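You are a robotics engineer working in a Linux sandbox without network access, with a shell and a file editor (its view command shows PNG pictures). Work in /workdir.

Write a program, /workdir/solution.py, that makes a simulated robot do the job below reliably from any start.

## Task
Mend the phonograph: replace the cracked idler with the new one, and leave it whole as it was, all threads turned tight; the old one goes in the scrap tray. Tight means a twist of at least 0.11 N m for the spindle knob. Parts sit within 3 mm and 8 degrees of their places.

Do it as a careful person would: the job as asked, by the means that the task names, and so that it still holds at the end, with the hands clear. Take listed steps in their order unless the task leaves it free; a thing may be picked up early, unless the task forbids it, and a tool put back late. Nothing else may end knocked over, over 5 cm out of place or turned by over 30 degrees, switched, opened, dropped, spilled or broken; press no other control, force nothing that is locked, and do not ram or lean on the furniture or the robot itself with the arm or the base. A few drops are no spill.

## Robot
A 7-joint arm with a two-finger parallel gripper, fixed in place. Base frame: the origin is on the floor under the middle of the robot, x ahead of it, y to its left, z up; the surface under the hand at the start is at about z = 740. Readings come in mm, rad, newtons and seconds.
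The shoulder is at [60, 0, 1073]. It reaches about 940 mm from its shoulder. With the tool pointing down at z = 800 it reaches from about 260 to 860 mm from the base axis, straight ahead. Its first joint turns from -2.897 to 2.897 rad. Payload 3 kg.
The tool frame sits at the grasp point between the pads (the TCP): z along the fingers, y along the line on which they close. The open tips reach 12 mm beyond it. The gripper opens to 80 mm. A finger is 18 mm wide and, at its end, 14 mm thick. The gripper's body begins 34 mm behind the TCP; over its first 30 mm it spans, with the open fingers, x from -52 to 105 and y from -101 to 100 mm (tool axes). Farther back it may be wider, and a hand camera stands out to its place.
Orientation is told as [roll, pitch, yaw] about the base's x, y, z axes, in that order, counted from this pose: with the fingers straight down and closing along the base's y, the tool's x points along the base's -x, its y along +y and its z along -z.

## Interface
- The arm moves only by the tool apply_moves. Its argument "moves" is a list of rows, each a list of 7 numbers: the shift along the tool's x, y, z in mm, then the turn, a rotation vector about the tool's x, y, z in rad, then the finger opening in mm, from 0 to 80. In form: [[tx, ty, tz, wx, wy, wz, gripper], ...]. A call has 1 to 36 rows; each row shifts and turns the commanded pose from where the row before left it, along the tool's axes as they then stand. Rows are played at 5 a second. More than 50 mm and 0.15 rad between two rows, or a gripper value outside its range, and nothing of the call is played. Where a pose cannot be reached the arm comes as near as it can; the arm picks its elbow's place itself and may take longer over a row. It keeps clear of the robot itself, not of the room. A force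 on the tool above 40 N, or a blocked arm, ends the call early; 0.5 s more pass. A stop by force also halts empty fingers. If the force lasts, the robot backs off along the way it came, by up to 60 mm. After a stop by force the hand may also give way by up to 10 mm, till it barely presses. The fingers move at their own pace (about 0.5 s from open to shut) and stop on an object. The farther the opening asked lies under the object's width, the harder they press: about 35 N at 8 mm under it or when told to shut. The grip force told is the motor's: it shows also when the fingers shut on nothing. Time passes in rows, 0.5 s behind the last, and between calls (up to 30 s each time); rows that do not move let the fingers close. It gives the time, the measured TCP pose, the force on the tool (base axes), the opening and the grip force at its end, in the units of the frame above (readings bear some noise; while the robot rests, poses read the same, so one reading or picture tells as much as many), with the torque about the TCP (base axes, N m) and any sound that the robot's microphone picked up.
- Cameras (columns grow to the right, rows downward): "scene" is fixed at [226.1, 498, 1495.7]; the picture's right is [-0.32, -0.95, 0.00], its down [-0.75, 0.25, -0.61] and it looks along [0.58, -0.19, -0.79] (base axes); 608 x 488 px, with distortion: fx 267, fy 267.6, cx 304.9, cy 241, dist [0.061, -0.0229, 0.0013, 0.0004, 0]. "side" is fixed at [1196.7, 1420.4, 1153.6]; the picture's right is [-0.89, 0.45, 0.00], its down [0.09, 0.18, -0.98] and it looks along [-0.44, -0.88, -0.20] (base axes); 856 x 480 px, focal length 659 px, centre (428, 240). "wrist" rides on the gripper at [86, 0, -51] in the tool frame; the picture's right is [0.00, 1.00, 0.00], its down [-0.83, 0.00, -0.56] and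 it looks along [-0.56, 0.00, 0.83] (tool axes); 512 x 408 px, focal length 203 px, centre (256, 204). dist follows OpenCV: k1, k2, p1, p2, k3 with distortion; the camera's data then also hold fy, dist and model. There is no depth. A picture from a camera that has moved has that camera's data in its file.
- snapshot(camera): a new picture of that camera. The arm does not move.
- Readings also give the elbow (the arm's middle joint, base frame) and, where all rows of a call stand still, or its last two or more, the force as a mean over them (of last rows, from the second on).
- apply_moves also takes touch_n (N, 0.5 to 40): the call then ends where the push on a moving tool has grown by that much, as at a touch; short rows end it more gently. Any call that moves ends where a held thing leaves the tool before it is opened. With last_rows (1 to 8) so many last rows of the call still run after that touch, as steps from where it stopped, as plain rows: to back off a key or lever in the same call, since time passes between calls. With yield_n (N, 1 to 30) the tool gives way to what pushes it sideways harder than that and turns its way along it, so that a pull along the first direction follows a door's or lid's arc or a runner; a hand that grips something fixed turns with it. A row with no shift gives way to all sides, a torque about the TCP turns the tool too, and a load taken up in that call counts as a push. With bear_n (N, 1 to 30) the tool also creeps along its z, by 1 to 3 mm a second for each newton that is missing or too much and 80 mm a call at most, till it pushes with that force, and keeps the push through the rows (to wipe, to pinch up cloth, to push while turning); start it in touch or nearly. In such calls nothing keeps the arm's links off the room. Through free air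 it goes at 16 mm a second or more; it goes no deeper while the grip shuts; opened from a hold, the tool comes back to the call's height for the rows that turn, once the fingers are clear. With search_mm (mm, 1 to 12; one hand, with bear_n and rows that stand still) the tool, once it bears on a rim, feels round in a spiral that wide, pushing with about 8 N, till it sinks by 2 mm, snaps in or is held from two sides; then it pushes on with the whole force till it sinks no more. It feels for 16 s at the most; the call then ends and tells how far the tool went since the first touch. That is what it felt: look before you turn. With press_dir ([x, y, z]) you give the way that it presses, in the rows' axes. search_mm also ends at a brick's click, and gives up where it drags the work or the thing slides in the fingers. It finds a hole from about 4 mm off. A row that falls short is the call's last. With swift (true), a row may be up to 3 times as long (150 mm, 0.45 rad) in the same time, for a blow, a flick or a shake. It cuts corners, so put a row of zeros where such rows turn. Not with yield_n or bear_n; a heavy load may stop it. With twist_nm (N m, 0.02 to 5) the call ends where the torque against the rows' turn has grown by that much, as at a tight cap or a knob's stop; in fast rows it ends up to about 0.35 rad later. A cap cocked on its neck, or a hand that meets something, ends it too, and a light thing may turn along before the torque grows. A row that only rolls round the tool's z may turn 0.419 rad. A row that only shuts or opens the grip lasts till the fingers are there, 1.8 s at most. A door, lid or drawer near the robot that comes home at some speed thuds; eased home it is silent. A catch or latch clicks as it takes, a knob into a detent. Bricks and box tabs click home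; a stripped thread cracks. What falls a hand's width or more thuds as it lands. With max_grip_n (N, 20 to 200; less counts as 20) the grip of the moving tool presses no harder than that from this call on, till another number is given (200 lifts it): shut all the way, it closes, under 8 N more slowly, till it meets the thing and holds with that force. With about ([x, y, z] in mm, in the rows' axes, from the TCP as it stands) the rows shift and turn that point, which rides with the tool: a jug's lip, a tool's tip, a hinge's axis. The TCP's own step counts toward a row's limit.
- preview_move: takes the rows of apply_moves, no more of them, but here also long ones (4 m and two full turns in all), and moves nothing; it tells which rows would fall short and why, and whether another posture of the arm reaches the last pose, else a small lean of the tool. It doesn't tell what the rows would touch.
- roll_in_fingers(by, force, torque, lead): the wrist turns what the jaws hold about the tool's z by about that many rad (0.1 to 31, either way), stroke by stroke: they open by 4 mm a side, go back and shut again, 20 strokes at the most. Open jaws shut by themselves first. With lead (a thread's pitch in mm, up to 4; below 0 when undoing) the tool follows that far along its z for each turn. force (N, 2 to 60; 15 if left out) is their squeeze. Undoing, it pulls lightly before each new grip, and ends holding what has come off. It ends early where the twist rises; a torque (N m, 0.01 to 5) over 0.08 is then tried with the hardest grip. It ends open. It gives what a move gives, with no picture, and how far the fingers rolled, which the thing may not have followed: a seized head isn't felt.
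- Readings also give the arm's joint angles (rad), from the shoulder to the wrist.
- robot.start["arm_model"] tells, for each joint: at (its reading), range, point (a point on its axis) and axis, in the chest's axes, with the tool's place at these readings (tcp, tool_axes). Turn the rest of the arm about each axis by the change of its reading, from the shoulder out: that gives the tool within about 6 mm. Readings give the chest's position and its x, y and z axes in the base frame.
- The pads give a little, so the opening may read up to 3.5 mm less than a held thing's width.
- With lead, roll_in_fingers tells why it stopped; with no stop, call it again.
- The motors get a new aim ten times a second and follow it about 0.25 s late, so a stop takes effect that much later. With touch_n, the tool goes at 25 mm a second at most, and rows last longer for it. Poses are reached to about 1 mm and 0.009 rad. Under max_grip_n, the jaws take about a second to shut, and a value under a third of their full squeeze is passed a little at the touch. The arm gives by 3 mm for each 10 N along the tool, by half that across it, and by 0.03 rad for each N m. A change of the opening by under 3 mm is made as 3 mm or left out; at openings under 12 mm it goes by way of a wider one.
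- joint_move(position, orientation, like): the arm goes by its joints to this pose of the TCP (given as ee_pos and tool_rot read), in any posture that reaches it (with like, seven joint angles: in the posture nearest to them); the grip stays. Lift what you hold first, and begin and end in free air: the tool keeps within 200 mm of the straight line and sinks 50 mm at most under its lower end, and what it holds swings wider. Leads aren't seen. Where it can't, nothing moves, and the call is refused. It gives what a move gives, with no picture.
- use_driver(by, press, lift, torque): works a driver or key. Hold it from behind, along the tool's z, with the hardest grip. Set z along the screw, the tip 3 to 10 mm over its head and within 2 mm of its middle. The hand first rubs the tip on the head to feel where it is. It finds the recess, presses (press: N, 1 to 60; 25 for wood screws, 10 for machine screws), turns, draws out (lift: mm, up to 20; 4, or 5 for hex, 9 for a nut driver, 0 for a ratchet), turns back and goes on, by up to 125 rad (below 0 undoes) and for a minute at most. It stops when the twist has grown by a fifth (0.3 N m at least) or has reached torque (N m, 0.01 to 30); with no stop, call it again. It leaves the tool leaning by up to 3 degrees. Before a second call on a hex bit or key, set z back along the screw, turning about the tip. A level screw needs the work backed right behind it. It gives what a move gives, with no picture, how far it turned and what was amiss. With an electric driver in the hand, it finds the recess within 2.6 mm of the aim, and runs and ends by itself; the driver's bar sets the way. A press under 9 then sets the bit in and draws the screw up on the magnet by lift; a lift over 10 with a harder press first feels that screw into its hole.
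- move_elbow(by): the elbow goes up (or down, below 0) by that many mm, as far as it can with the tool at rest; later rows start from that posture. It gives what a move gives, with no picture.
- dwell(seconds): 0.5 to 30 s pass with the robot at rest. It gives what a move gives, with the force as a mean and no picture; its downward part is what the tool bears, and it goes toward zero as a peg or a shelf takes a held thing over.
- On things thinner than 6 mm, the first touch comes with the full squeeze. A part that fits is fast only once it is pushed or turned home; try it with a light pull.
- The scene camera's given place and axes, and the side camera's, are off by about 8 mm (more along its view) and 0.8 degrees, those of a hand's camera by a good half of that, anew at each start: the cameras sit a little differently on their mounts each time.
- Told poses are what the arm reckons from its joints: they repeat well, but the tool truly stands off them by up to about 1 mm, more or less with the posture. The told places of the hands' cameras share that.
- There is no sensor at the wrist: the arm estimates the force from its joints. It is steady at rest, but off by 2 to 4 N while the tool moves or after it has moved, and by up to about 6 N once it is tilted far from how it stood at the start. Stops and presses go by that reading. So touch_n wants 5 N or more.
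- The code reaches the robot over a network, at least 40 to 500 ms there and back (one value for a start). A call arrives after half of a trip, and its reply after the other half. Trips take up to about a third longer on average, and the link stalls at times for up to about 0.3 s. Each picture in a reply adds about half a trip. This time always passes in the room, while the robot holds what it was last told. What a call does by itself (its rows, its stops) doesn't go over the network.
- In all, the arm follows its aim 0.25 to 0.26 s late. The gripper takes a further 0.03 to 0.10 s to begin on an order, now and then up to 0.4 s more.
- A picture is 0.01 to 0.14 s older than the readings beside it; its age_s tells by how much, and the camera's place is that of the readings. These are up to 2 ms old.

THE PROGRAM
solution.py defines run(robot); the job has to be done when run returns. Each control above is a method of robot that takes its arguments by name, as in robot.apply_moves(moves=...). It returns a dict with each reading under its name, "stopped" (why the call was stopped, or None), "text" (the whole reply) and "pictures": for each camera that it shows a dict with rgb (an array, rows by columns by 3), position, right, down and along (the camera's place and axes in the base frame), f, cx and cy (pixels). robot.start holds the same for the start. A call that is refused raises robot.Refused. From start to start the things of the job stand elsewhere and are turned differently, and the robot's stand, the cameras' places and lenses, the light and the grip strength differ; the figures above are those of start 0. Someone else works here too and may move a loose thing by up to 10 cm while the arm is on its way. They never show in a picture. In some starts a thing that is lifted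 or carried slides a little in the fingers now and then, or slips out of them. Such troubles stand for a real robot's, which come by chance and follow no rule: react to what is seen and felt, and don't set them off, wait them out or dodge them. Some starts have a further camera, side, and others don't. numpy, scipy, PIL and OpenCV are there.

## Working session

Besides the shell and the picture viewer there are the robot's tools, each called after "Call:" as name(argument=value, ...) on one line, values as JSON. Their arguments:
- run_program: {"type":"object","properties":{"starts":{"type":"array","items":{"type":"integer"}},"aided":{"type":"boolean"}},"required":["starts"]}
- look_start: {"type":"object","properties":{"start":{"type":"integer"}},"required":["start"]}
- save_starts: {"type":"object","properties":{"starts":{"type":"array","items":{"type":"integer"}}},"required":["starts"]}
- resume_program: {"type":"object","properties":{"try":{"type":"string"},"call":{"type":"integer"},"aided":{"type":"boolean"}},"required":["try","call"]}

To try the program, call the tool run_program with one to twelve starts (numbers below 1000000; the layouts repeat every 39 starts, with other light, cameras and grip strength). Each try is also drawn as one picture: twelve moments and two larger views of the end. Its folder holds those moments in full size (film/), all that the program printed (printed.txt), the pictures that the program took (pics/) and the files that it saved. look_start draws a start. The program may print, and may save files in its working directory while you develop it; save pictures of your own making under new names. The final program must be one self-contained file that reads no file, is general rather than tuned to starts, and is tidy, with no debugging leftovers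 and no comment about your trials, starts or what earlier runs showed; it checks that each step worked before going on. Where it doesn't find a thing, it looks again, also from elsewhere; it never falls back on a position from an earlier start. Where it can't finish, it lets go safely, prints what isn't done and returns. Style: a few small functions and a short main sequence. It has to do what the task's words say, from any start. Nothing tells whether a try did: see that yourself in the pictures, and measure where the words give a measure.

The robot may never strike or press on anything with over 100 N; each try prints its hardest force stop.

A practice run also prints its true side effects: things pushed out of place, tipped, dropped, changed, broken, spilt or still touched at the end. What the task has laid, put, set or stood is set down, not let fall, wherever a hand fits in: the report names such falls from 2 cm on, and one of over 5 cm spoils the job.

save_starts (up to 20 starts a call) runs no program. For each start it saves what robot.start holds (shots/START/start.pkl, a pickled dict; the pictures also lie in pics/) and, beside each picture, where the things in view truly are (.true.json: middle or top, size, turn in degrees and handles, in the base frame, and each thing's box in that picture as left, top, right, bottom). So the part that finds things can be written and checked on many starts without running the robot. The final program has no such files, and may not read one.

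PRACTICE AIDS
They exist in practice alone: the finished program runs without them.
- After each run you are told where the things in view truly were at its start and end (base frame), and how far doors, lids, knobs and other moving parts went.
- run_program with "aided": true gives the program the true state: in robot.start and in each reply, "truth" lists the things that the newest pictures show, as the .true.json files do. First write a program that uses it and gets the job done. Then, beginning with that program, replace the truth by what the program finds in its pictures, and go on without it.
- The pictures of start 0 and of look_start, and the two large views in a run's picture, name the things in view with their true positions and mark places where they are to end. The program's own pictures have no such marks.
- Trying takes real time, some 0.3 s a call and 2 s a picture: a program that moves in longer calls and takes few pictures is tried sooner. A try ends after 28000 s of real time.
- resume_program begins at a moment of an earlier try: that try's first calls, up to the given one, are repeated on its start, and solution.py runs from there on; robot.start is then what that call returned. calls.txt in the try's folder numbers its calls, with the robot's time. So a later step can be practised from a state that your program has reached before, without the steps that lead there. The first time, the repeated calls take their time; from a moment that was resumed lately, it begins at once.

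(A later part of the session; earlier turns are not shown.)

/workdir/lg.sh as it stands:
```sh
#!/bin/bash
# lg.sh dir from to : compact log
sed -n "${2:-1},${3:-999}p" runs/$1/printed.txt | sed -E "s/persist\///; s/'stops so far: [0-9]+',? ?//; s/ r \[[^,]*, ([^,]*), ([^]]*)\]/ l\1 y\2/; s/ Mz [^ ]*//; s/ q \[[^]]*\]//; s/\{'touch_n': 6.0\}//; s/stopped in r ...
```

```bash
cd /workdir && ./lg.sh 018_start0 110 260 220 | cut -c1-260
```

```text
109 release/grip/stay t 185.4 p [679.5,204.6,801.0] l0.0 y0.312 F [-1.02,0.75,-0.29] w 23.8 0.1 el 1263 
110 pass_over/rise/move t 186.7 p [678.2,204.4,869.1] l0.001 y0.313 F [-1.5,1.1,-0.9] w 23.8 0.1 el 1296 
111 travel/pass_over/move t 187.8 p [666.2,290.4,869.0] l0.0 y0.309 F [0.5,0.6,-2.0] w 52.8 0.0 el 1282 
112 travel/lower/feel t 189.9 p [665.9,290.2,835.4] l-0.002 y0.311 F [-1.4,1.1,0.2] w 52.8 0.0 el 1267 
113 take_off/take/look snapshot
114 take_off/take/move t 191.3 p [665.5,289.4,835.6] l-0.002 y0.309 F [-1.1,1.1,0.0] w 52.8 0.1 el 1267 
115 take/lower/feel t 193.2 p [666.1,289.8,806.2] l0.0 y0.311 F [-0.2,0.7,-0.4] w 52.8 0.0 el 1252 
116 take/grip/stay t 194.9 p [665.9,289.7,805.9] l0.0 y0.311 F [-0.26,0.63,-0.43] w 42.0 35.9 el 1252 
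117 take_off/lift/move t 196.0 p [665.6,289.7,811.2] l0.0 y0.311 F [0.2,-0.4,-1.9] w 42.0 35.2 el 1255 
118 take_off/lift/move t 197.3 p [665.1,289.7,832.2] l0.0 y0.311 F [-0.9,-0.2,-1.6] w 42.0 35.6 el 1265 
119 pass_over/rise/move t 199.1 p [665.0,289.6,872.7] l0.004 y0.309 F [-1.4,0.5,-2.0] w 42.0 35.4 el 1284 
120 scrap/pass_over/move t 204.9 p [593.9,604.7,874.0] l0.154 y-2.48 F [-0.6,-0.2,-1.2] w 42.0 35.3 el 1152 
121 scrap/pass_over/raise_elbow {'by': 100} t 206.4 p [592.9,605.7,873.4] l0.154 y-2.482 F [-1.3,1.7,1.2] w 42.0 35.0 el 1167 ['out of reach,approached as far as the arm can: row 1']
122 scrap/look snapshot
123 set_down/pass_over/move t 208.0 p [594.5,605.3,801.5] l0.201 y-2.578 F [-0.6,-0.1,0.2] w 42.0 35.2 el 1135 
124 set_down/lower/feel t 210.4 p [595.1,605.1,769.5] l0.199 y-2.578 F [-0.7,1.9,0.7] w 42.0 35.2 el 1111 ['TOUCH']
125 release/grip/stay t 211.6 p [595.2,605.1,769.5] l0.199 y-2.578 F [-0.59,2.34,0.22] w 52.0 0.0 el 1111 
126 confirm/rise/move t 212.6 p [595.2,605.3,804.6] l0.201 y-2.578 F [-0.8,1.8,-0.1] w 52.0 0.1 el 1136 
127 scrap/confirm/look snapshot
128 pass_over/rise/move t 214.2 p [595.6,605.0,817.9] l0.198 y-2.58 F [-1.2,-0.4,0.4] w 52.0 0.1 el 1144 
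129 travel/pass_over/move t 217.8 p [622.4,560.8,822.9] l0.122 y1.827 F [-1.7,1.8,-1.1] w 52.0 0.0 el 1066 ['the forearm leant on something,up to 29 N','the arm was blocked (forearm on something outside); the commanded p
the arm was stopped (the arm was blocked (forearm on something outside); the commanded pose is now the measured one); trying again
130 let_go/rise/move t 219.2 p [622.0,560.2,916.7] l0.002 y1.827 F [0.0,0.6,-1.5] w 52.0 0.0 el 1160 ['the forearm leant on something,up to 17 N',]
131 travel/pass_over/move t 224.4 p [663.5,485.9,811.1] l0.0 y-1.297 F [0.1,1.8,-2.6] w 52.0 0.2 el 1142 
132 travel/pass_over/raise_elbow {'by': 100} t 225.6 p [663.1,485.7,811.1] l0.0 y-1.292 F [-1.9,1.2,-1.4] w 52.0 0.1 el 1147 ['out of reach,approached as far as the arm can: row 1',]
133 travel/lower/feel t 227.3 p [663.2,485.3,790.8] l0.0 y-1.292 F [-1.2,1.9,-1.1] w 52.0 0.1 el 1136 
134 take_off/take/look snapshot
135 take_off/take/move t 228.7 p [666.5,485.6,791.2] l0.0 y-1.292 F [-2.1,1.0,-0.9] w 52.0 0.0 el 1132 
136 take/lower/feel t 230.6 p [666.1,485.5,761.5] l0.0 y-1.293 F [0.3,-0.2,-1.2] w 52.0 0.0 el 1112 
137 take/grip/stay t 232.2 p [666.0,485.6,761.5] l0.0 y-1.292 F [0.23,-0.08,-1.14] w 41.9 34.7 el 1112 
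138 take_off/lift/move t 233.4 p [666.2,485.3,767.4] l0.0 y-1.292 F [-1.1,0.1,-1.7] w 41.9 35.4 el 1116 
139 take_off/lift/move t 234.3 p [665.9,485.2,771.6] l0.0 y-1.292 F [-0.8,1.2,-1.2] w 41.9 35.1 el 1120 
140 pass_over/rise/move t 237.1 p [665.8,485.0,870.8] l0.0 y-1.292 F [-1.3,2.4,-1.1] w 41.9 35.0 el 1177 
141 travel/pass_over/move t 240.2 p [665.5,289.8,871.4] l0.004 y0.306 F [-1.6,0.6,-0.3] w 41.9 35.0 el 1283 
142 travel/pass_over/raise_elbow {'by': 100} t 241.2 p [665.8,289.6,870.9] l0.004 y0.306 F [-1.7,0.6,-0.6] w 41.9 35.1 el 1283 ['out of reach,approached as far as the arm can: row 1',]
143 travel/lower/feel t 243.5 p [665.7,290.0,831.5] l0.004 y0.306 F [-1.5,1.7,-0.8] w 41.9 35.1 el 1265 
144 slip_on/lower/feel t 246.6 p [665.9,289.6,805.8] l0.004 y0.306 F [-1.1,2.8,0.2] w 41.9 35.2 el 1252 ['TOUCH']
145 release/grip/stay t 247.8 p [665.9,289.6,805.8] l0.004 y0.306 F [-0.69,2.97,-0.3] w 51.9 0.0 el 1252 
146 confirm/rise/move t 248.7 p [665.5,289.5,839.6] l0.004 y0.306 F [-0.7,2.7,-1.6] w 51.9 0.1 el 1270 
147 put_on/confirm/look snapshot
148 pass_over/rise/move t 250.1 p [665.6,289.4,869.6] l0.004 y0.306 F [-0.5,-0.7,-2.3] w 51.9 0.0 el 1283 
149 travel/pass_over/move t 251.2 p [679.0,206.1,869.6] l0.003 y0.316 F [-1.5,3.4,-1.1] w 23.9 0.0 el 1295 
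150 travel/lower/feel t 253.6 p [679.6,205.3,832.8] l0.004 y0.314 F [-1.5,1.1,-0.1] w 23.9 0.0 el 1278 
151 take_off/take/look snapshot
152 take_off/take/move t 255.1 p [679.1,203.9,832.3] l0.004 y0.314 F [-1.7,0.9,-0.3] w 23.9 0.1 el 1278 
153 take/lower/feel t 257.2 p [679.4,204.4,801.8] l0.004 y0.314 F [-0.1,-0.6,-0.6] w 23.9 0.0 el 1263 
154 take/grip/stay t 258.3 p [679.2,204.5,802.0] l-0.004 y0.314 F [-0.34,-0.24,-0.46] w 13.7 35.0 el 1264 
155 take_off/lift/move t 259.4 p [679.2,204.2,808.2] l-0.005 y0.314 F [-1.6,0.9,-3.2] w 13.7 34.9 el 1267 
156 take_off/lift/move t 260.3 p [679.3,204.4,811.6] l-0.004 y0.314 F [0.4,1.0,-3.1] w 13.7 34.9 el 1269 
157 pass_over/rise/move t 262.2 p [678.9,203.8,871.0] l0.002 y0.314 F [-0.4,1.2,-2.2] w 13.7 34.7 el 1297 
158 travel/pass_over/move t 263.8 p [665.8,290.3,870.9] l0.0 y0.403 F [-0.4,0.6,-0.7] w 13.7 34.7 el 1283 
159 travel/lower/feel t 266.1 p [666.0,289.9,832.5] l-0.002 y0.403 F [0.8,1.2,-2.0] w 13.7 35.3 el 1266 
160 slip_on/lower/feel t 268.4 p [666.4,289.9,816.8] l-0.002 y0.403 F [-0.6,0.3,0.1] w 13.7 35.3 el 1257 ['TOUCH']
161 press_on/press/stay {'bear_n': 22,'press_dir': [-6.776263578034403e-21,-0.0002999999955,0.9999999550000005]} t 271.5 p [666.3,289.8,814.9] l-0.007 y0.403 F [-8.94,-3.13,19.71] w 13.8 35.1 el 1257 ['heard: snap',]
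162 release/grip/stay t 273.5 p [666.3,289.9,814.7] l-0.007 y0.403 F [0.07,1.09,-2.15] w 23.8 0.1 el 1258 
163 confirm/rise/move t 274.4 p [666.0,289.4,837.6] l0.007 y0.403 F [0.1,2.1,-1.7] w 23.8 0.0 el 1268 
164 confirm/rise/move t 275.3 p [666.2,289.7,849.2] l0.005 y0.403 F [-1.2,0.0,-2.0] w 23.8 0.1 el 1274 
165 press_on/confirm/look snapshot
166 pass_over/rise/move t 276.7 p [666.3,290.0,869.9] l0.005 y0.403 F [-1.8,1.5,-1.9] w 23.8 0.0 el 1283 
167 travel/pass_over/move t 279.0 p [584.5,-20.2,870.6] l-0.004 y0.409 F [0.7,1.2,-1.3] w 47.8 0.2 el 1357 
168 travel/lower/move t 280.1 p [584.7,-20.2,824.5] l-0.002 y0.407 F [-0.6,1.7,0.0] w 47.8 0.1 el 1338 
169 take_off/take/look snapshot
170 take_off/take/move t 281.4 p [584.5,-19.7,824.1] l-0.002 y0.407 F [-0.3,1.2,0.1] w 47.8 0.1 el 1338 
171 take/lower/move t 282.3 p [584.9,-19.6,816.2] l-0.002 y0.407 F [0.4,1.0,-0.2] w 47.8 0.0 el 1334 
172 take/lower/feel t 284.0 p [584.7,-19.7,793.4] l-0.002 y0.407 F [-1.2,1.1,0.9] w 47.8 0.1 el 1321 
173 take/grip/stay t 285.6 p [584.7,-19.6,793.6] l0.003 y0.407 F [-0.88,1.05,1.61] w 36.0 34.7 el 1322 
174 take_off/lift/move t 286.8 p [584.3,-19.3,799.4] l0.003 y0.407 F [0.1,0.8,-3.0] w 36.0 34.6 el 1324 
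175 take_off/lift/move t 287.7 p [584.4,-19.6,804.2] l0.003 y0.407 F [-1.0,0.6,-4.1] w 36.0 35.4 el 1327 
176 pass_over/rise/move t 290.4 p [584.5,-19.6,902.9] l-0.002 y0.406 F [-0.4,1.3,-4.3] w 36.0 34.8 el 1368 
177 travel/pass_over/move t 293.3 p [627.6,244.8,903.1] l-0.002 y0.406 F [-2.1,1.7,-3.4] w 35.9 34.3 el 1328 
178 travel/lower/feel t 294.2 p [627.3,244.6,900.8] l-0.003 y0.406 F [-1.3,1.0,-2.7] w 35.9 34.6 el 1328 
179 slip_on/lower/feel t 299.3 p [628.1,245.2,842.8] l-0.002 y0.406 F [-2.0,0.4,-0.8] w 35.9 35.1 el 1304 ['TOUCH']
180 slip_on/lower/feel t 300.5 p [627.4,244.4,842.8] l-0.002 y0.406 F [0.3,0.7,-3.0] w 35.9 34.8 el 1304 ['TOUCH']
181 release/grip/stay t 301.7 p [627.5,244.5,842.9] l-0.003 y0.406 F [0.29,1.44,-0.77] w 47.8 0.1 el 1304 
182 confirm/rise/move t 302.6 p [627.6,244.8,877.5] l-0.003 y0.406 F [-0.4,0.6,-0.8] w 47.8 0.1 el 1319 
183 put_on/confirm/look snapshot
184 travel/pass_over/move t 304.8 p [659.8,79.8,869.4] l-0.005 y1.016 F [-1.9,1.3,-0.8] w 36.9 0.0 el 1322 
185 travel/lower/move t 305.9 p [659.0,79.6,812.7] l0.005 y1.011 F [-1.1,1.8,-1.2] w 36.9 0.0 el 1296 
186 travel/lower/feel t 307.4 p [659.3,79.6,793.9] l0.004 y1.009 F [-2.2,1.0,-0.7] w 36.9 0.0 el 1285 
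187 take_off/take/look snapshot
188 take_off/take/move t 308.9 p [660.8,80.0,794.1] l0.004 y1.009 F [-2.3,2.6,-0.9] w 36.9 0.1 el 1284 
189 take/lower/feel t 311.0 p [660.0,79.4,764.3] l0.004 y1.009 F [-2.7,0.8,-0.9] w 36.9 0.1 el 1268 
190 take/grip/stay t 312.2 p [659.9,79.4,763.9] l0.004 y1.009 F [-1.73,0.75,-1.18] w 26.9 34.6 el 1268 
191 take_off/lift/move t 313.4 p [660.0,79.5,769.8] l0.004 y1.009 F [-1.6,1.7,-1.2] w 26.9 35.2 el 1272 
192 take_off/lift/move t 314.4 p [659.7,79.9,773.8] l-0.005 y1.01 F [-0.9,1.4,-0.8] w 26.9 34.6 el 1274 
193 pass_over/rise/move t 317.1 p [659.4,80.1,872.7] l-0.003 y1.009 F [-1.2,2.0,-2.7] w 26.9 34.9 el 1323 
194 travel/pass_over/move t 319.2 p [627.9,243.7,872.8] l0.002 y0.412 F [0.7,1.4,-1.7] w 26.8 35.4 el 1316 
195 travel/lower/feel t 320.1 p [628.2,244.9,870.7] l0.002 y0.405 F [-1.3,0.9,-0.6] w 26.8 34.7 el 1315 
196 slip_on/lower/feel t 322.2 p [627.5,244.4,859.5] l0.002 y0.405 F [-3.3,0.7,-0.7] w 26.8 35.1 el 1311 ['TOUCH']
197 slip_on/lower/feel t 323.5 p [627.1,244.6,857.0] l0.002 y0.405 F [-1.8,0.3,-1.1] w 26.8 34.7 el 1310 ['TOUCH']
198 screw_on/roll {'bear_n': 5} t 325.7 p [627.3,244.5,856.3] l0.003 y-1.597 F [-3.4,-0.2,3.1] w 26.7 35.7 el 1307 
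199 release/grip/stay t 326.8 p [627.8,244.4,853.7] l-0.005 y-1.597 F [-1.4,0.55,-0.02] w 36.7 0.1 el 1305 
200 turn_knob/grip/stay t 327.7 p [627.8,244.4,853.9] l-0.005 y-1.597 F [-0.95,0.79,-1.07] w 36.7 0.1 el 1305 
201 screw_on/turn_knob/roll t 331.2 p [627.9,244.9,858.0] l-0.002 y-2.271 F [1.4,1.5,-0.1] w 36.7 0.0 el 1284 
202 screw_on/turn_knob/move t 332.1 p [627.7,244.6,858.2] l-0.002 y-2.281 F [0.1,0.4,-0.5] w 36.7 0.0 el 1283 
203 turn_knob/grip/stay t 333.5 p [627.5,244.8,858.3] l-0.001 y-2.281 F [-0.08,0.63,-0.2] w 26.7 34.8 el 1285 
204 screw_on/turn_knob/roll {'bear_n': 5} t 338.2 p [627.3,244.1,856.2] l-0.002 y-1.595 F [-5.7,-0.8,5.8] w 26.7 34.8 el 1308 
205 turn_knob/grip/stay t 339.5 p [627.4,244.0,856.2] l0.002 y-1.597 F [-0.75,1.81,-1.74] w 36.7 0.0 el 1308 
206 screw_on/turn_knob/roll t 343.0 p [627.8,244.5,853.6] l0.0 y-2.271 F [0.0,0.6,-1.9] w 36.7 0.0 el 1281 
207 screw_on/turn_knob/move t 343.9 p [627.5,244.3,853.7] l0.0 y-2.281 F [-0.3,0.3,-1.0] w 36.7 0.1 el 1281 
208 screw_on/turn_knob/move t 344.9 p [627.3,244.5,856.1] l-0.002 y-2.274 F [-0.3,2.4,-0.9] w 36.7 0.0 el 1282 
209 turn_knob/grip/stay t 346.2 p [627.3,244.5,857.1] l-0.002 y-2.274 F [-0.57,2.41,-0.79] w 26.9 16.5 el 1282 
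210 screw_on/turn_knob/roll t 349.7 p [627.3,244.0,855.0] l-0.006 y-1.597 F [-1.1,-1.4,-0.4] w 26.8 21.1 el 1306 
211 turn_knob/grip/stay t 350.8 p [627.7,244.7,855.2] l0.003 y-1.591 F [0.57,0.5,-1.0] w 36.8 0.0 el 1307 
212 screw_on/turn_knob/roll t 354.4 p [626.7,244.9,855.6] l-0.002 y-2.267 F [-0.6,1.9,-0.9] w 36.8 0.1 el 1280 
213 screw_on/turn_knob/move t 355.3 p [626.7,244.7,855.4] l-0.003 y-2.276 F [-0.5,1.3,-1.3] w 36.8 0.1 el 1280 
214 turn_knob/grip/stay t 356.6 p [627.2,244.3,855.7] l-0.002 y-2.276 F [-0.62,1.06,0.24] w 26.7 17.1 el 1281 
215 screw_on/turn_knob/roll t 360.1 p [627.2,243.6,853.6] l-0.004 y-1.599 F [0.1,-1.3,-0.9] w 26.7 17.7 el 1307 
216 turn_knob/grip/stay t 361.3 p [626.8,244.8,853.7] l-0.004 y-1.599 F [-1.49,0.6,-0.46] w 36.7 0.1 el 1307 
217 screw_on/turn_knob/roll t 364.9 p [626.8,244.8,853.2] l0.0 y-2.269 F [-1.3,1.5,0.0] w 36.7 0.1 el 1279 
218 screw_on/turn_knob/move t 365.8 p [626.9,244.6,853.5] l0.0 y-2.276 F [-0.5,1.1,-0.2] w 36.7 0.1 el 1279 
219 turn_knob/grip/stay t 367.1 p [627.2,244.3,853.6] l0.0 y-2.274 F [-0.67,0.47,-0.78] w 26.9 16.9 el 1279 
220 screw_on/turn_knob/roll t 370.7 p [627.2,243.7,851.6] l0.002 y-1.595 F [-1.8,-0.4,-0.7] w 26.8 20.3 el 1307 
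221 turn_knob/grip/stay t 371.9 p [627.5,245.0,852.6] l0.002 y-1.595 F [-1.63,0.77,-1.1] w 36.8 0.0 el 1307 
222 screw_on/turn_knob/roll t 375.4 p [626.7,245.1,853.6] l0.0 y-2.264 F [-0.9,0.8,-1.8] w 36.8 0.0 el 1278 
223 screw_on/turn_knob/move t 376.3 p [626.9,244.8,853.7] l0.0 y-2.274 F [-0.4,1.1,-1.8] w 36.8 0.1 el 1280 
224 turn_knob/grip/stay t 377.6 p [627.2,244.5,853.9] l0.0 y-2.274 F [-0.35,0.52,-1.93] w 27.0 20.0 el 1280 
225 screw_on/turn_knob/roll t 381.2 p [627.2,243.4,851.8] l-0.003 y-1.597 F [-2.1,-1.3,-2.5] w 27.0 20.6 el 1306 
226 turn_knob/grip/stay t 382.3 p [627.6,244.6,852.8] l-0.004 y-1.588 F [-0.76,0.42,-2.93] w 37.1 0.2 el 1306 
227 screw_on/turn_knob/roll t 385.9 p [627.1,244.4,852.7] l0.0 y-2.267 F [-0.9,2.2,-0.6] w 37.1 0.1 el 1279 
228 screw_on/turn_knob/move t 386.8 p [627.0,245.0,852.4] l0.0 y-2.277 F [-0.5,1.4,-1.3] w 37.1 0.0 el 1279 
229 turn_knob/grip/stay t 388.9 p [627.3,244.7,852.5] l0.0 y-2.277 F [-0.5,1.12,-1.53] w 27.2 17.2 el 1279 
230 screw_on/turn_knob/roll t 392.4 p [627.2,243.8,850.5] l-0.004 y-1.599 F [-1.8,0.1,-1.8] w 27.2 17.1 el 1305 
231 turn_knob/grip/stay t 393.5 p [627.6,245.0,851.6] l-0.004 y-1.599 F [-1.95,1.08,-3.05] w 37.2 0.1 el 1305 
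232 screw_on/turn_knob/roll t 397.0 p [627.5,244.5,851.3] l0.002 y-2.264 F [-1.7,0.5,-1.3] w 37.2 0.1 el 1277 
233 screw_on/turn_knob/move t 397.9 p [627.3,244.5,851.0] l0.0 y-2.274 F [-2.3,-0.5,-1.8] w 37.2 0.1 el 1278 
234 turn_knob/grip/stay t 399.3 p [627.2,244.6,851.0] l0.0 y-2.274 F [-2.59,-0.25,-1.61] w 27.3 17.4 el 1278 
235 screw_on/turn_knob/roll t 402.8 p [626.8,243.4,849.7] l0.002 y-1.588 F [-3.7,-2.1,0.0] w 27.0 17.6 el 1306 
236 screw_on/grip/stay t 403.7 p [627.2,244.3,849.5] l0.0 y-1.59 F [-1.16,0.35,-1.58] w 37.1 0.0 el 1305 
237 screw_on/roll t 405.9 p [627.3,244.0,849.3] l-0.004 y1.115 F [-0.1,-0.5,-1.1] w 37.1 0.1 el 1305 
238 screw_on/move t 406.8 p [627.3,244.2,850.6] l-0.003 y1.11 F [-0.4,0.0,-1.3] w 37.1 0.1 el 1305 
239 screw_on/<genexpr>/tighten {'by': 6.0,'torque': 0.2,'lead': 1.0,'force': 30} t 418.7 p [626.9,244.3,850.4] l-0.004 y0.967 F [-0.79,1.58,-0.39] w 42.6 0.1 el 1306 ['fingers rolled: 0.0','strokes: 2','stopped: the twis
240 screw_on/rise/move t 419.6 p [626.7,244.6,876.4] l-0.004 y0.967 F [0.0,0.1,-0.5] w 42.6 0.1 el 1317 
241 screw_on/touch_top/move t 421.0 p [626.9,244.6,874.6] l0.005 y0.967 F [-1.0,-0.5,-0.8] w 0.0 26.7 el 1315 
242 screw_on/touch_top/feel t 422.9 p [626.7,244.6,864.6] l0.005 y0.967 F [-1.4,1.1,-0.6] w 0.0 25.9 el 1311 ['TOUCH']
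243 touch_top/rise/move t 423.9 p [626.9,244.6,874.7] l0.004 y0.967 F [-1.8,0.5,-2.1] w 0.0 26.5 el 1316 
244 let_go/rise/move t 424.8 p [627.0,244.0,918.4] l-0.004 y0.967 F [-0.9,1.9,-2.0] w 0.0 26.5 el 1333 
The phonograph is mended.
```

```bash
cd /workdir && grep -n "^239" runs/018_start0/printed.txt | cut -c1-700; grep -n "heard" runs/018_start*/printed.txt | sed -E 's/^(runs[^:]*):[0-9]+:([0-9]+ [^ ]*).*(heard[^]]*).*/\1 \2 \3/'; ./lg.sh 018_start20 1 260 200 | grep -v turn_knob | sed -n '15,400p' | cut -c1-190 | grep -E "TOUCH|again|grip|tighten|leant|reach"
```

```text
241:239 persist/screw_on/<genexpr>/tighten {'by': 6.0, 'torque': 0.2, 'lead': 1.0, 'force': 30} t 418.7 p [626.9, 244.3, 850.4] r [0.0, -0.004, 0.967] F [-0.79, 1.58, -0.39] Mz -0.01 w 42.6 0.1 q [0.24, -0.44] el 1306 ['stops so far: 1', 'fingers rolled: 0.0', 'strokes: 2', 'stopped: the twist at the wrist rose to the torque asked for']
runs/018_start0/printed.txt 92 persist/put_aside/take_off/lift/move heard: pop'
runs/018_start0/printed.txt 161 persist/press_on/press/stay heard: snap', 'stops so far: 1'
runs/018_start10/printed.txt 88 persist/put_aside/take_off/lift/move heard: pop'
runs/018_start20/printed.txt 89 persist/put_aside/take_off/lift/move heard: pop'
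runs/018_start20/printed.txt 159 persist/press_on/press/stay heard: snap'
runs/018_start22/printed.txt 88 persist/put_aside/take_off/lift/move heard: pop'
16 survey/touch_top/feel t 21.7 p [810.8,28.3,864.4] l-0.002 y-1.852 F [1.2,0.2,1.2] w 0.0 27.6 el 1189 ['TOUCH']
21 unscrew/touch_top/feel t 31.1 p [811.4,28.9,864.5] l0.002 y-1.962 F [1.2,-0.2,0.1] w 0.0 27.9 el 1189 ['TOUCH']
62 set_down/pass_over/raise_elbow {'by': 100} t 114.6 p [793.2,-141.0,874.9] l0.0 y0.742 F [2.7,1.1,-0.2] w 26.5 43.2 el 1220 ['out of reach,approached as far as the arm can: row 1']
64 set_down/lower/feel t 119.3 p [793.2,-141.5,765.6] l0.0 y0.733 F [2.7,-0.1,-1.9] w 26.5 43.2 el 1160 ['TOUCH']
65 release/grip/stay t 120.5 p [793.2,-141.4,765.6] l0.0 y0.733 F [2.78,-0.01,-2.0] w 37.5 0.2 el 1160 
72 take/grip/stay t 129.0 p [810.2,28.3,838.5] l0.0 y0.04 F [-0.78,1.5,0.49] w 37.5 44.0 el 1194 
78 set_down/lower/feel t 139.5 p [738.5,-251.6,794.7] l-0.005 y0.042 F [1.7,0.7,-3.2] w 37.5 43.1 el 1199 ['TOUCH']
79 release/grip/stay t 140.6 p [738.5,-251.6,794.8] l0.002 y0.042 F [1.59,0.54,-1.38] w 47.6 0.0 el 1198 
82 travel/pass_over/raise_elbow {'by': 100} t 146.6 p [852.2,68.8,872.5] l0.202 y-1.86 F [1.2,0.3,-2.1] w 23.7 0.0 el 1163 ['out of reach,approached as far as the arm can: row 1']
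87 take/grip/stay t 153.1 p [851.8,68.4,817.0] l0.204 y-1.86 F [0.95,-0.72,0.48] w 13.8 42.7 el 1133 
a pose is out of reach; trying again
93 set_down/lower/feel t 164.0 p [768.1,91.3,802.8] l0.197 y-0.963 F [0.6,0.8,0.3] w 13.8 43.0 el 1199 ['TOUCH']
94 release/grip/stay t 165.3 p [768.0,91.3,802.8] l0.197 y-0.963 F [0.52,0.8,0.16] w 23.9 0.1 el 1199 
97 travel/pass_over/raise_elbow {'by': 100} t 171.8 p [765.8,94.4,860.3] l0.101 y1.135 F [2.3,1.2,-2.8] w 23.9 0.1 el 1239 ['out of reach,approached as far as the arm can: row 1']
102 take/grip/stay t 178.4 p [767.6,93.6,802.9] l0.101 y1.133 F [0.98,0.81,-0.09] w 13.8 43.3 el 1209 
107 set_down/lower/feel t 186.8 p [766.4,94.1,802.8] l0.094 y1.141 F [2.9,0.6,-0.3] w 13.8 42.9 el 1211 ['TOUCH']
108 release/grip/stay t 188.0 p [765.7,94.9,802.8] l0.094 y1.141 F [3.4,0.66,-1.7] w 23.7 0.1 el 1212 
111 travel/pass_over/raise_elbow {'by': 100} t 194.0 p [851.3,70.7,871.1] l0.098 y3.14 F [1.5,1.1,-1.6] w 52.7 0.0 el 1174 ['out of reach,approached as far as the arm can: row 1']
116 take/grip/stay t 201.3 p [851.6,70.8,807.1] l0.098 y3.14 F [0.04,0.75,-0.34] w 43.0 43.2 el 1138 
123 set_down/lower/feel t 213.4 p [745.8,405.5,767.5] l0.1 y-2.543 F [1.1,-0.1,0.5] w 42.1 39.5 el 1103 ['TOUCH']
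124 release/grip/stay t 214.5 p [746.3,405.2,767.3] l0.1 y-2.543 F [0.69,-0.55,-0.56] w 52.2 0.1 el 1101 
129 travel/pass_over/raise_elbow {'by': 100} t 221.0 p [813.0,288.0,825.5] l0.403 y2.438 F [1.7,2.2,-2.0] w 52.2 0.1 el 1147 ['out of reach,approached as far as the arm can: row 1']
134 take/grip/stay t 228.4 p [812.9,288.2,765.1] l0.403 y2.438 F [2.11,0.91,-0.86] w 42.1 42.6 el 1103 
140 slip_on/lower/feel t 241.6 p [851.2,74.7,809.3] l0.4 y1.936 F [1.4,1.8,-0.9] w 41.9 42.9 el 1134 ['TOUCH']
141 release/grip/stay t 242.8 p [851.2,74.7,809.2] l0.4 y1.936 F [1.75,1.82,-1.43] w 52.0 0.0 el 1134 
151 take/grip/stay t 254.9 p [766.8,94.6,802.2] l0.101 y1.138 F [0.73,0.35,0.34] w 13.6 42.9 el 1210 
156 travel/pass_over/raise_elbow {'by': 100} t 263.7 p [851.6,69.7,871.9] l0.098 y3.133 F [1.6,-0.4,-0.9] w 13.6 43.1 el 1172 ['out of reach,approached as far as the arm can: row 1']
158 slip_on/lower/feel t 268.5 p [851.6,70.9,816.9] l0.098 y3.133 F [1.2,-0.4,-1.1] w 13.6 42.6 el 1142 ['TOUCH']
160 release/grip/stay t 273.6 p [851.3,70.5,815.5] l0.103 y3.135 F [2.04,0.98,-2.55] w 23.7 0.1 el 1142 
166 travel/pass_over/raise_elbow {'by': 100} t 283.1 p [738.5,-252.1,871.8] l-0.004 y0.042 F [-0.7,0.1,-1.7] w 47.6 0.0 el 1241 ['out of reach,approached as far as the arm can: row 1']
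172 take/grip/stay t 289.5 p [738.8,-252.0,794.0] l0.003 y0.042 F [-0.32,0.87,-0.82] w 37.5 43.3 el 1200 
178 slip_on/lower/feel t 304.0 p [811.4,28.1,837.9] l-0.002 y0.04 F [2.6,0.2,-3.1] w 37.7 42.7 el 1197 ['TOUCH']
179 release/grip/stay t 305.1 p [811.5,28.1,838.2] l-0.002 y0.032 F [2.3,-0.3,-1.61] w 47.6 0.0 el 1197 
188 take/grip/stay t 315.5 p [792.8,-142.0,763.8] l0.002 y0.735 F [1.58,1.14,-0.55] w 26.7 43.1 el 1161 
194 slip_on/lower/feel t 325.6 p [810.9,28.5,859.9] l0.005 y0.044 F [0.3,0.5,-0.7] w 26.7 43.0 el 1207 ['TOUCH']
195 slip_on/lower/feel t 326.9 p [810.8,28.5,859.8] l0.003 y0.044 F [0.6,0.7,-2.0] w 26.7 42.9 el 1207 ['TOUCH']
197 slip_on/lower/feel t 332.6 p [810.5,28.5,857.1] l-0.003 y0.036 F [0.4,0.6,0.0] w 26.7 42.7 el 1208 ['TOUCH']
198 slip_on/lower/feel t 333.8 p [810.6,28.5,857.1] l-0.003 y0.036 F [0.3,0.6,-0.4] w 26.7 43.2 el 1208 ['TOUCH']
200 release/grip/stay t 337.7 p [810.9,28.7,856.8] l0.002 y-1.96 F [0.83,0.32,-0.07] w 36.6 0.2 el 1198 
237 screw_on/grip/stay t 414.8 p [810.5,28.3,851.6] l0.002 y-1.965 F [1.24,1.6,-1.77] w 36.8 0.1 el 1196 
240 screw_on/<genexpr>/tighten {'by': 6.0,'torque': 0.2,'lead': 1.0,'force': 30} t 429.8 p [811.4,28.9,852.5] l0.003 y0.674 F [2.47,1.63,-2.71] w 41.4 0.0 el 1203 ['fingers rolled: 0.017','s
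243 screw_on/touch_top/feel t 433.8 p [810.8,28.5,864.1] l0.004 y0.674 F [1.9,0.2,0.2] w 0.0 22.1 el 1209 ['TOUCH']
```

```bash
cd /workdir && ./lg.sh 018_start10 95 150 200 | cut -c1-230; ls runs/018_start10 | head -30; wc -l runs/018_start*/printed.txt
```

```text
94 travel/pass_over/move t 154.7 p [754.6,113.4,871.2] l0.001 y0.244 F [-1.6,-0.7,1.1] w 23.9 0.2 el 1257 
95 travel/lower/feel t 156.9 p [754.6,113.6,832.8] l0.001 y0.244 F [0.0,0.7,1.0] w 23.9 0.0 el 1240 
96 take_off/take/look snapshot
97 take_off/take/move t 158.2 p [755.5,114.1,832.3] l0.001 y0.244 F [-0.9,0.1,0.3] w 23.9 0.1 el 1238 
98 take/lower/feel t 160.1 p [754.9,114.0,803.0] l0.001 y0.244 F [-1.1,0.0,0.7] w 23.9 0.0 el 1223 
99 take/grip/stay t 161.1 p [754.9,114.0,803.2] l0.0 y0.244 F [-1.16,-0.06,0.78] w 13.9 27.9 el 1223 
100 take_off/lift/move t 162.2 p [754.8,113.8,808.2] l0.001 y0.244 F [-1.3,0.0,-2.5] w 13.9 27.9 el 1227 
101 take_off/lift/move t 163.1 p [754.4,113.9,812.4] l0.001 y0.244 F [-1.0,0.0,-1.9] w 13.9 27.9 el 1230 
102 pass_over/rise/move t 164.9 p [754.5,114.5,871.7] l0.001 y0.244 F [0.0,0.0,-1.7] w 13.9 28.5 el 1258 
103 set_down/pass_over/move t 165.8 p [754.6,113.5,871.7] l0.0 y0.244 F [0.3,0.6,-1.3] w 13.9 28.5 el 1258 
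104 set_down/lower/feel t 169.7 p [755.0,114.0,803.3] l0.001 y0.244 F [-1.2,-0.2,3.0] w 13.9 28.3 el 1224 ['TOUCH']
105 release/grip/stay t 170.6 p [754.9,114.0,803.1] l0.001 y0.244 F [-1.06,-0.36,2.23] w 23.7 0.0 el 1224 
106 pass_over/rise/move t 171.9 p [755.1,113.5,870.7] l0.001 y0.244 F [-0.4,-0.2,0.4] w 23.7 0.0 el 1257 
107 travel/pass_over/move t 173.0 p [747.2,199.3,869.8] l0.002 y0.243 F [-0.9,-0.8,0.3] w 52.7 0.0 el 1248 
108 travel/lower/feel t 175.1 p [747.2,200.3,837.1] l0.002 y0.245 F [-0.3,0.3,1.2] w 52.7 0.0 el 1232 
109 take_off/take/look snapshot
110 take_off/take/move t 176.3 p [746.1,200.6,837.6] l0.002 y0.245 F [0.0,0.2,0.7] w 52.7 0.1 el 1232 
111 take/lower/feel t 178.4 p [746.3,200.9,807.8] l0.0 y0.245 F [-1.2,0.1,1.0] w 52.7 0.2 el 1218 
112 take/grip/stay t 179.9 p [746.3,200.5,807.7] l0.002 y0.245 F [-0.9,0.05,0.8] w 42.0 27.7 el 1218 
113 take_off/lift/move t 181.0 p [746.0,200.3,813.7] l0.002 y0.245 F [-0.1,-0.1,-1.9] w 42.0 28.1 el 1220 
114 take_off/lift/move t 182.3 p [746.0,200.4,833.3] l0.002 y0.245 F [0.9,0.4,-2.1] w 42.0 28.0 el 1231 
115 pass_over/rise/move t 184.0 p [746.1,200.1,875.1] l0.002 y0.245 F [-0.1,-0.4,-1.0] w 42.0 27.6 el 1250 
116 scrap/pass_over/move t 189.7 p [696.4,505.6,874.7] l0.206 y-2.55 F [-0.6,0.1,-0.1] w 42.0 27.9 el 1165 
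117 scrap/pass_over/raise_elbow {'by': 100} t 190.9 p [696.3,505.6,874.6] l0.199 y-2.541 F [-0.8,1.0,0.1] w 42.0 27.8 el 1171 ['out of reach,approached as far as the arm can: row 1']
118 scrap/look snapshot
119 set_down/pass_over/move t 192.5 p [696.4,504.7,801.6] l0.201 y-2.541 F [0.4,0.5,0.6] w 42.0 27.8 el 1131 
120 set_down/lower/feel t 194.8 p [696.5,504.2,771.5] l0.199 y-2.541 F [0.9,0.5,2.2] w 42.0 28.7 el 1108 ['TOUCH']
121 release/grip/stay t 195.9 p [696.5,504.2,771.4] l0.199 y-2.541 F [0.87,0.49,2.34] w 52.1 0.0 el 1108 
122 confirm/rise/move t 196.9 p [696.0,504.1,806.5] l0.199 y-2.541 F [1.4,-0.7,1.0] w 52.1 0.0 el 1135 
123 scrap/confirm/look snapshot
124 pass_over/rise/move t 198.2 p [696.1,504.2,818.4] l0.198 y-2.541 F [1.7,0.3,0.2] w 52.1 0.0 el 1142 
125 travel/pass_over/move t 201.2 p [715.8,467.4,819.2] l0.183 y2.183 F [-1.5,0.8,2.0] w 52.1 0.1 el 1044 ['out of reach,approached as far as the arm can: row 12 (row 12: the arm is stretched; short b
126 travel/pass_over/move t 202.1 p [711.9,468.0,818.9] l0.183 y2.086 F [-0.4,-0.4,1.6] w 52.1 0.1 el 1053 
127 travel/pass_over/move t 203.0 p [710.9,465.1,819.1] l0.183 y2.042 F [0.0,0.0,0.3] w 52.1 0.0 el 1066 ['out of reach,approached as far as the arm can: row 1 (row 1: the arm is stretched; short by 4
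a pose is out of reach; trying again
128 let_go/rise/move t 204.4 p [710.9,464.5,919.9] l0.154 y2.035 F [-0.9,-0.5,-0.1] w 52.1 0.1 el 1122 
129 travel/pass_over/move t 205.6 p [711.4,460.4,915.1] l0.148 y1.897 F [0.1,-0.7,1.6] w 52.1 0.2 el 1090 ['out of reach,approached as far as the arm can: row 2 (row 2: the arm is stretched; short by 
130 travel/pass_over/move t 206.7 p [710.7,455.5,911.4] l0.148 y1.747 F [-0.9,0.9,0.4] w 52.1 0.1 el 1095 ['out of reach,approached as far as the arm can: row 2 (row 2: the arm is stretched; short by 
a pose is out of reach; trying again
131 let_go/rise/move t 207.7 p [709.5,454.4,919.6] l0.148 y1.749 F [-0.7,0.4,-0.3] w 52.1 0.0 el 1118 
132 travel/pass_over/move t 208.7 p [710.0,453.0,917.8] l0.142 y1.707 F [0.3,0.3,1.2] w 52.1 0.1 el 1098 ['out of reach,approached as far as the arm can: row 1 (row 1: the arm is stretched; short by 5
133 travel/pass_over/move t 209.6 p [709.5,450.2,915.6] l0.143 y1.633 F [1.0,0.6,0.8] w 52.1 0.1 el 1091 ['out of reach,approached as far as the arm can: row 1 (row 1: the arm is stretched; short by 4
a pose is out of reach; trying again
134 let_go/rise/move t 210.6 p [708.7,449.9,919.5] l0.143 y1.633 F [0.6,-0.9,1.2] w 52.1 0.0 el 1111 
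135 travel/pass_over/move t 211.8 p [708.5,448.0,918.4] l0.145 y1.587 F [-0.2,-0.5,1.2] w 52.1 0.0 el 1094 ['out of reach,approached as far as the arm can: row 1 (row 1: the arm is stretched; short by
136 travel/pass_over/move t 212.7 p [708.1,444.7,914.4] l0.145 y1.499 F [0.8,1.4,2.8] w 52.1 0.1 el 1102 ['out of reach,approached as far as the arm can: row 1 (row 1: the arm is stretched; short by 3
a pose is out of reach; trying again
137 let_go/rise/move t 213.6 p [708.1,444.3,920.2] l0.143 y1.491 F [0.6,1.3,0.4] w 52.1 0.0 el 1104 
138 travel/pass_over/move t 214.6 p [707.8,442.8,918.4] l0.143 y1.447 F [-0.6,1.8,1.3] w 52.1 0.0 el 1091 ['out of reach,approached as far as the arm can: row 1 (row 1: the arm is stretched; short by 
139 travel/pass_over/move t 215.8 p [707.7,439.3,914.4] l0.147 y1.356 F [1.5,0.0,1.5] w 52.1 0.1 el 1093 ['out of reach,approached as far as the arm can: row 1 (row 1: the arm is stretched; short by 3
a pose is out of reach; giving up
140 let_go/rise/move t 216.7 p [707.4,439.2,919.6] l0.145 y1.356 F [1.1,-0.7,-0.2] w 52.1 0.1 el 1099 
Not done: fit the new idler; press the cap home; put the platter back; screw the knob on tight.
calls.txt
film
film.png
pics
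printed.txt
solution.py
v003.pkl
v005.pkl
v008.pkl
v010.pkl
v012.pkl
v014.pkl
v069.pkl
v083.pkl
v096.pkl
v109.pkl
v118.pkl
v123.pkl
   247 runs/018_start0/printed.txt
   147 runs/018_start10/printed.txt
   247 runs/018_start20/printed.txt
   146 runs/018_start22/printed.txt
   787 total
```

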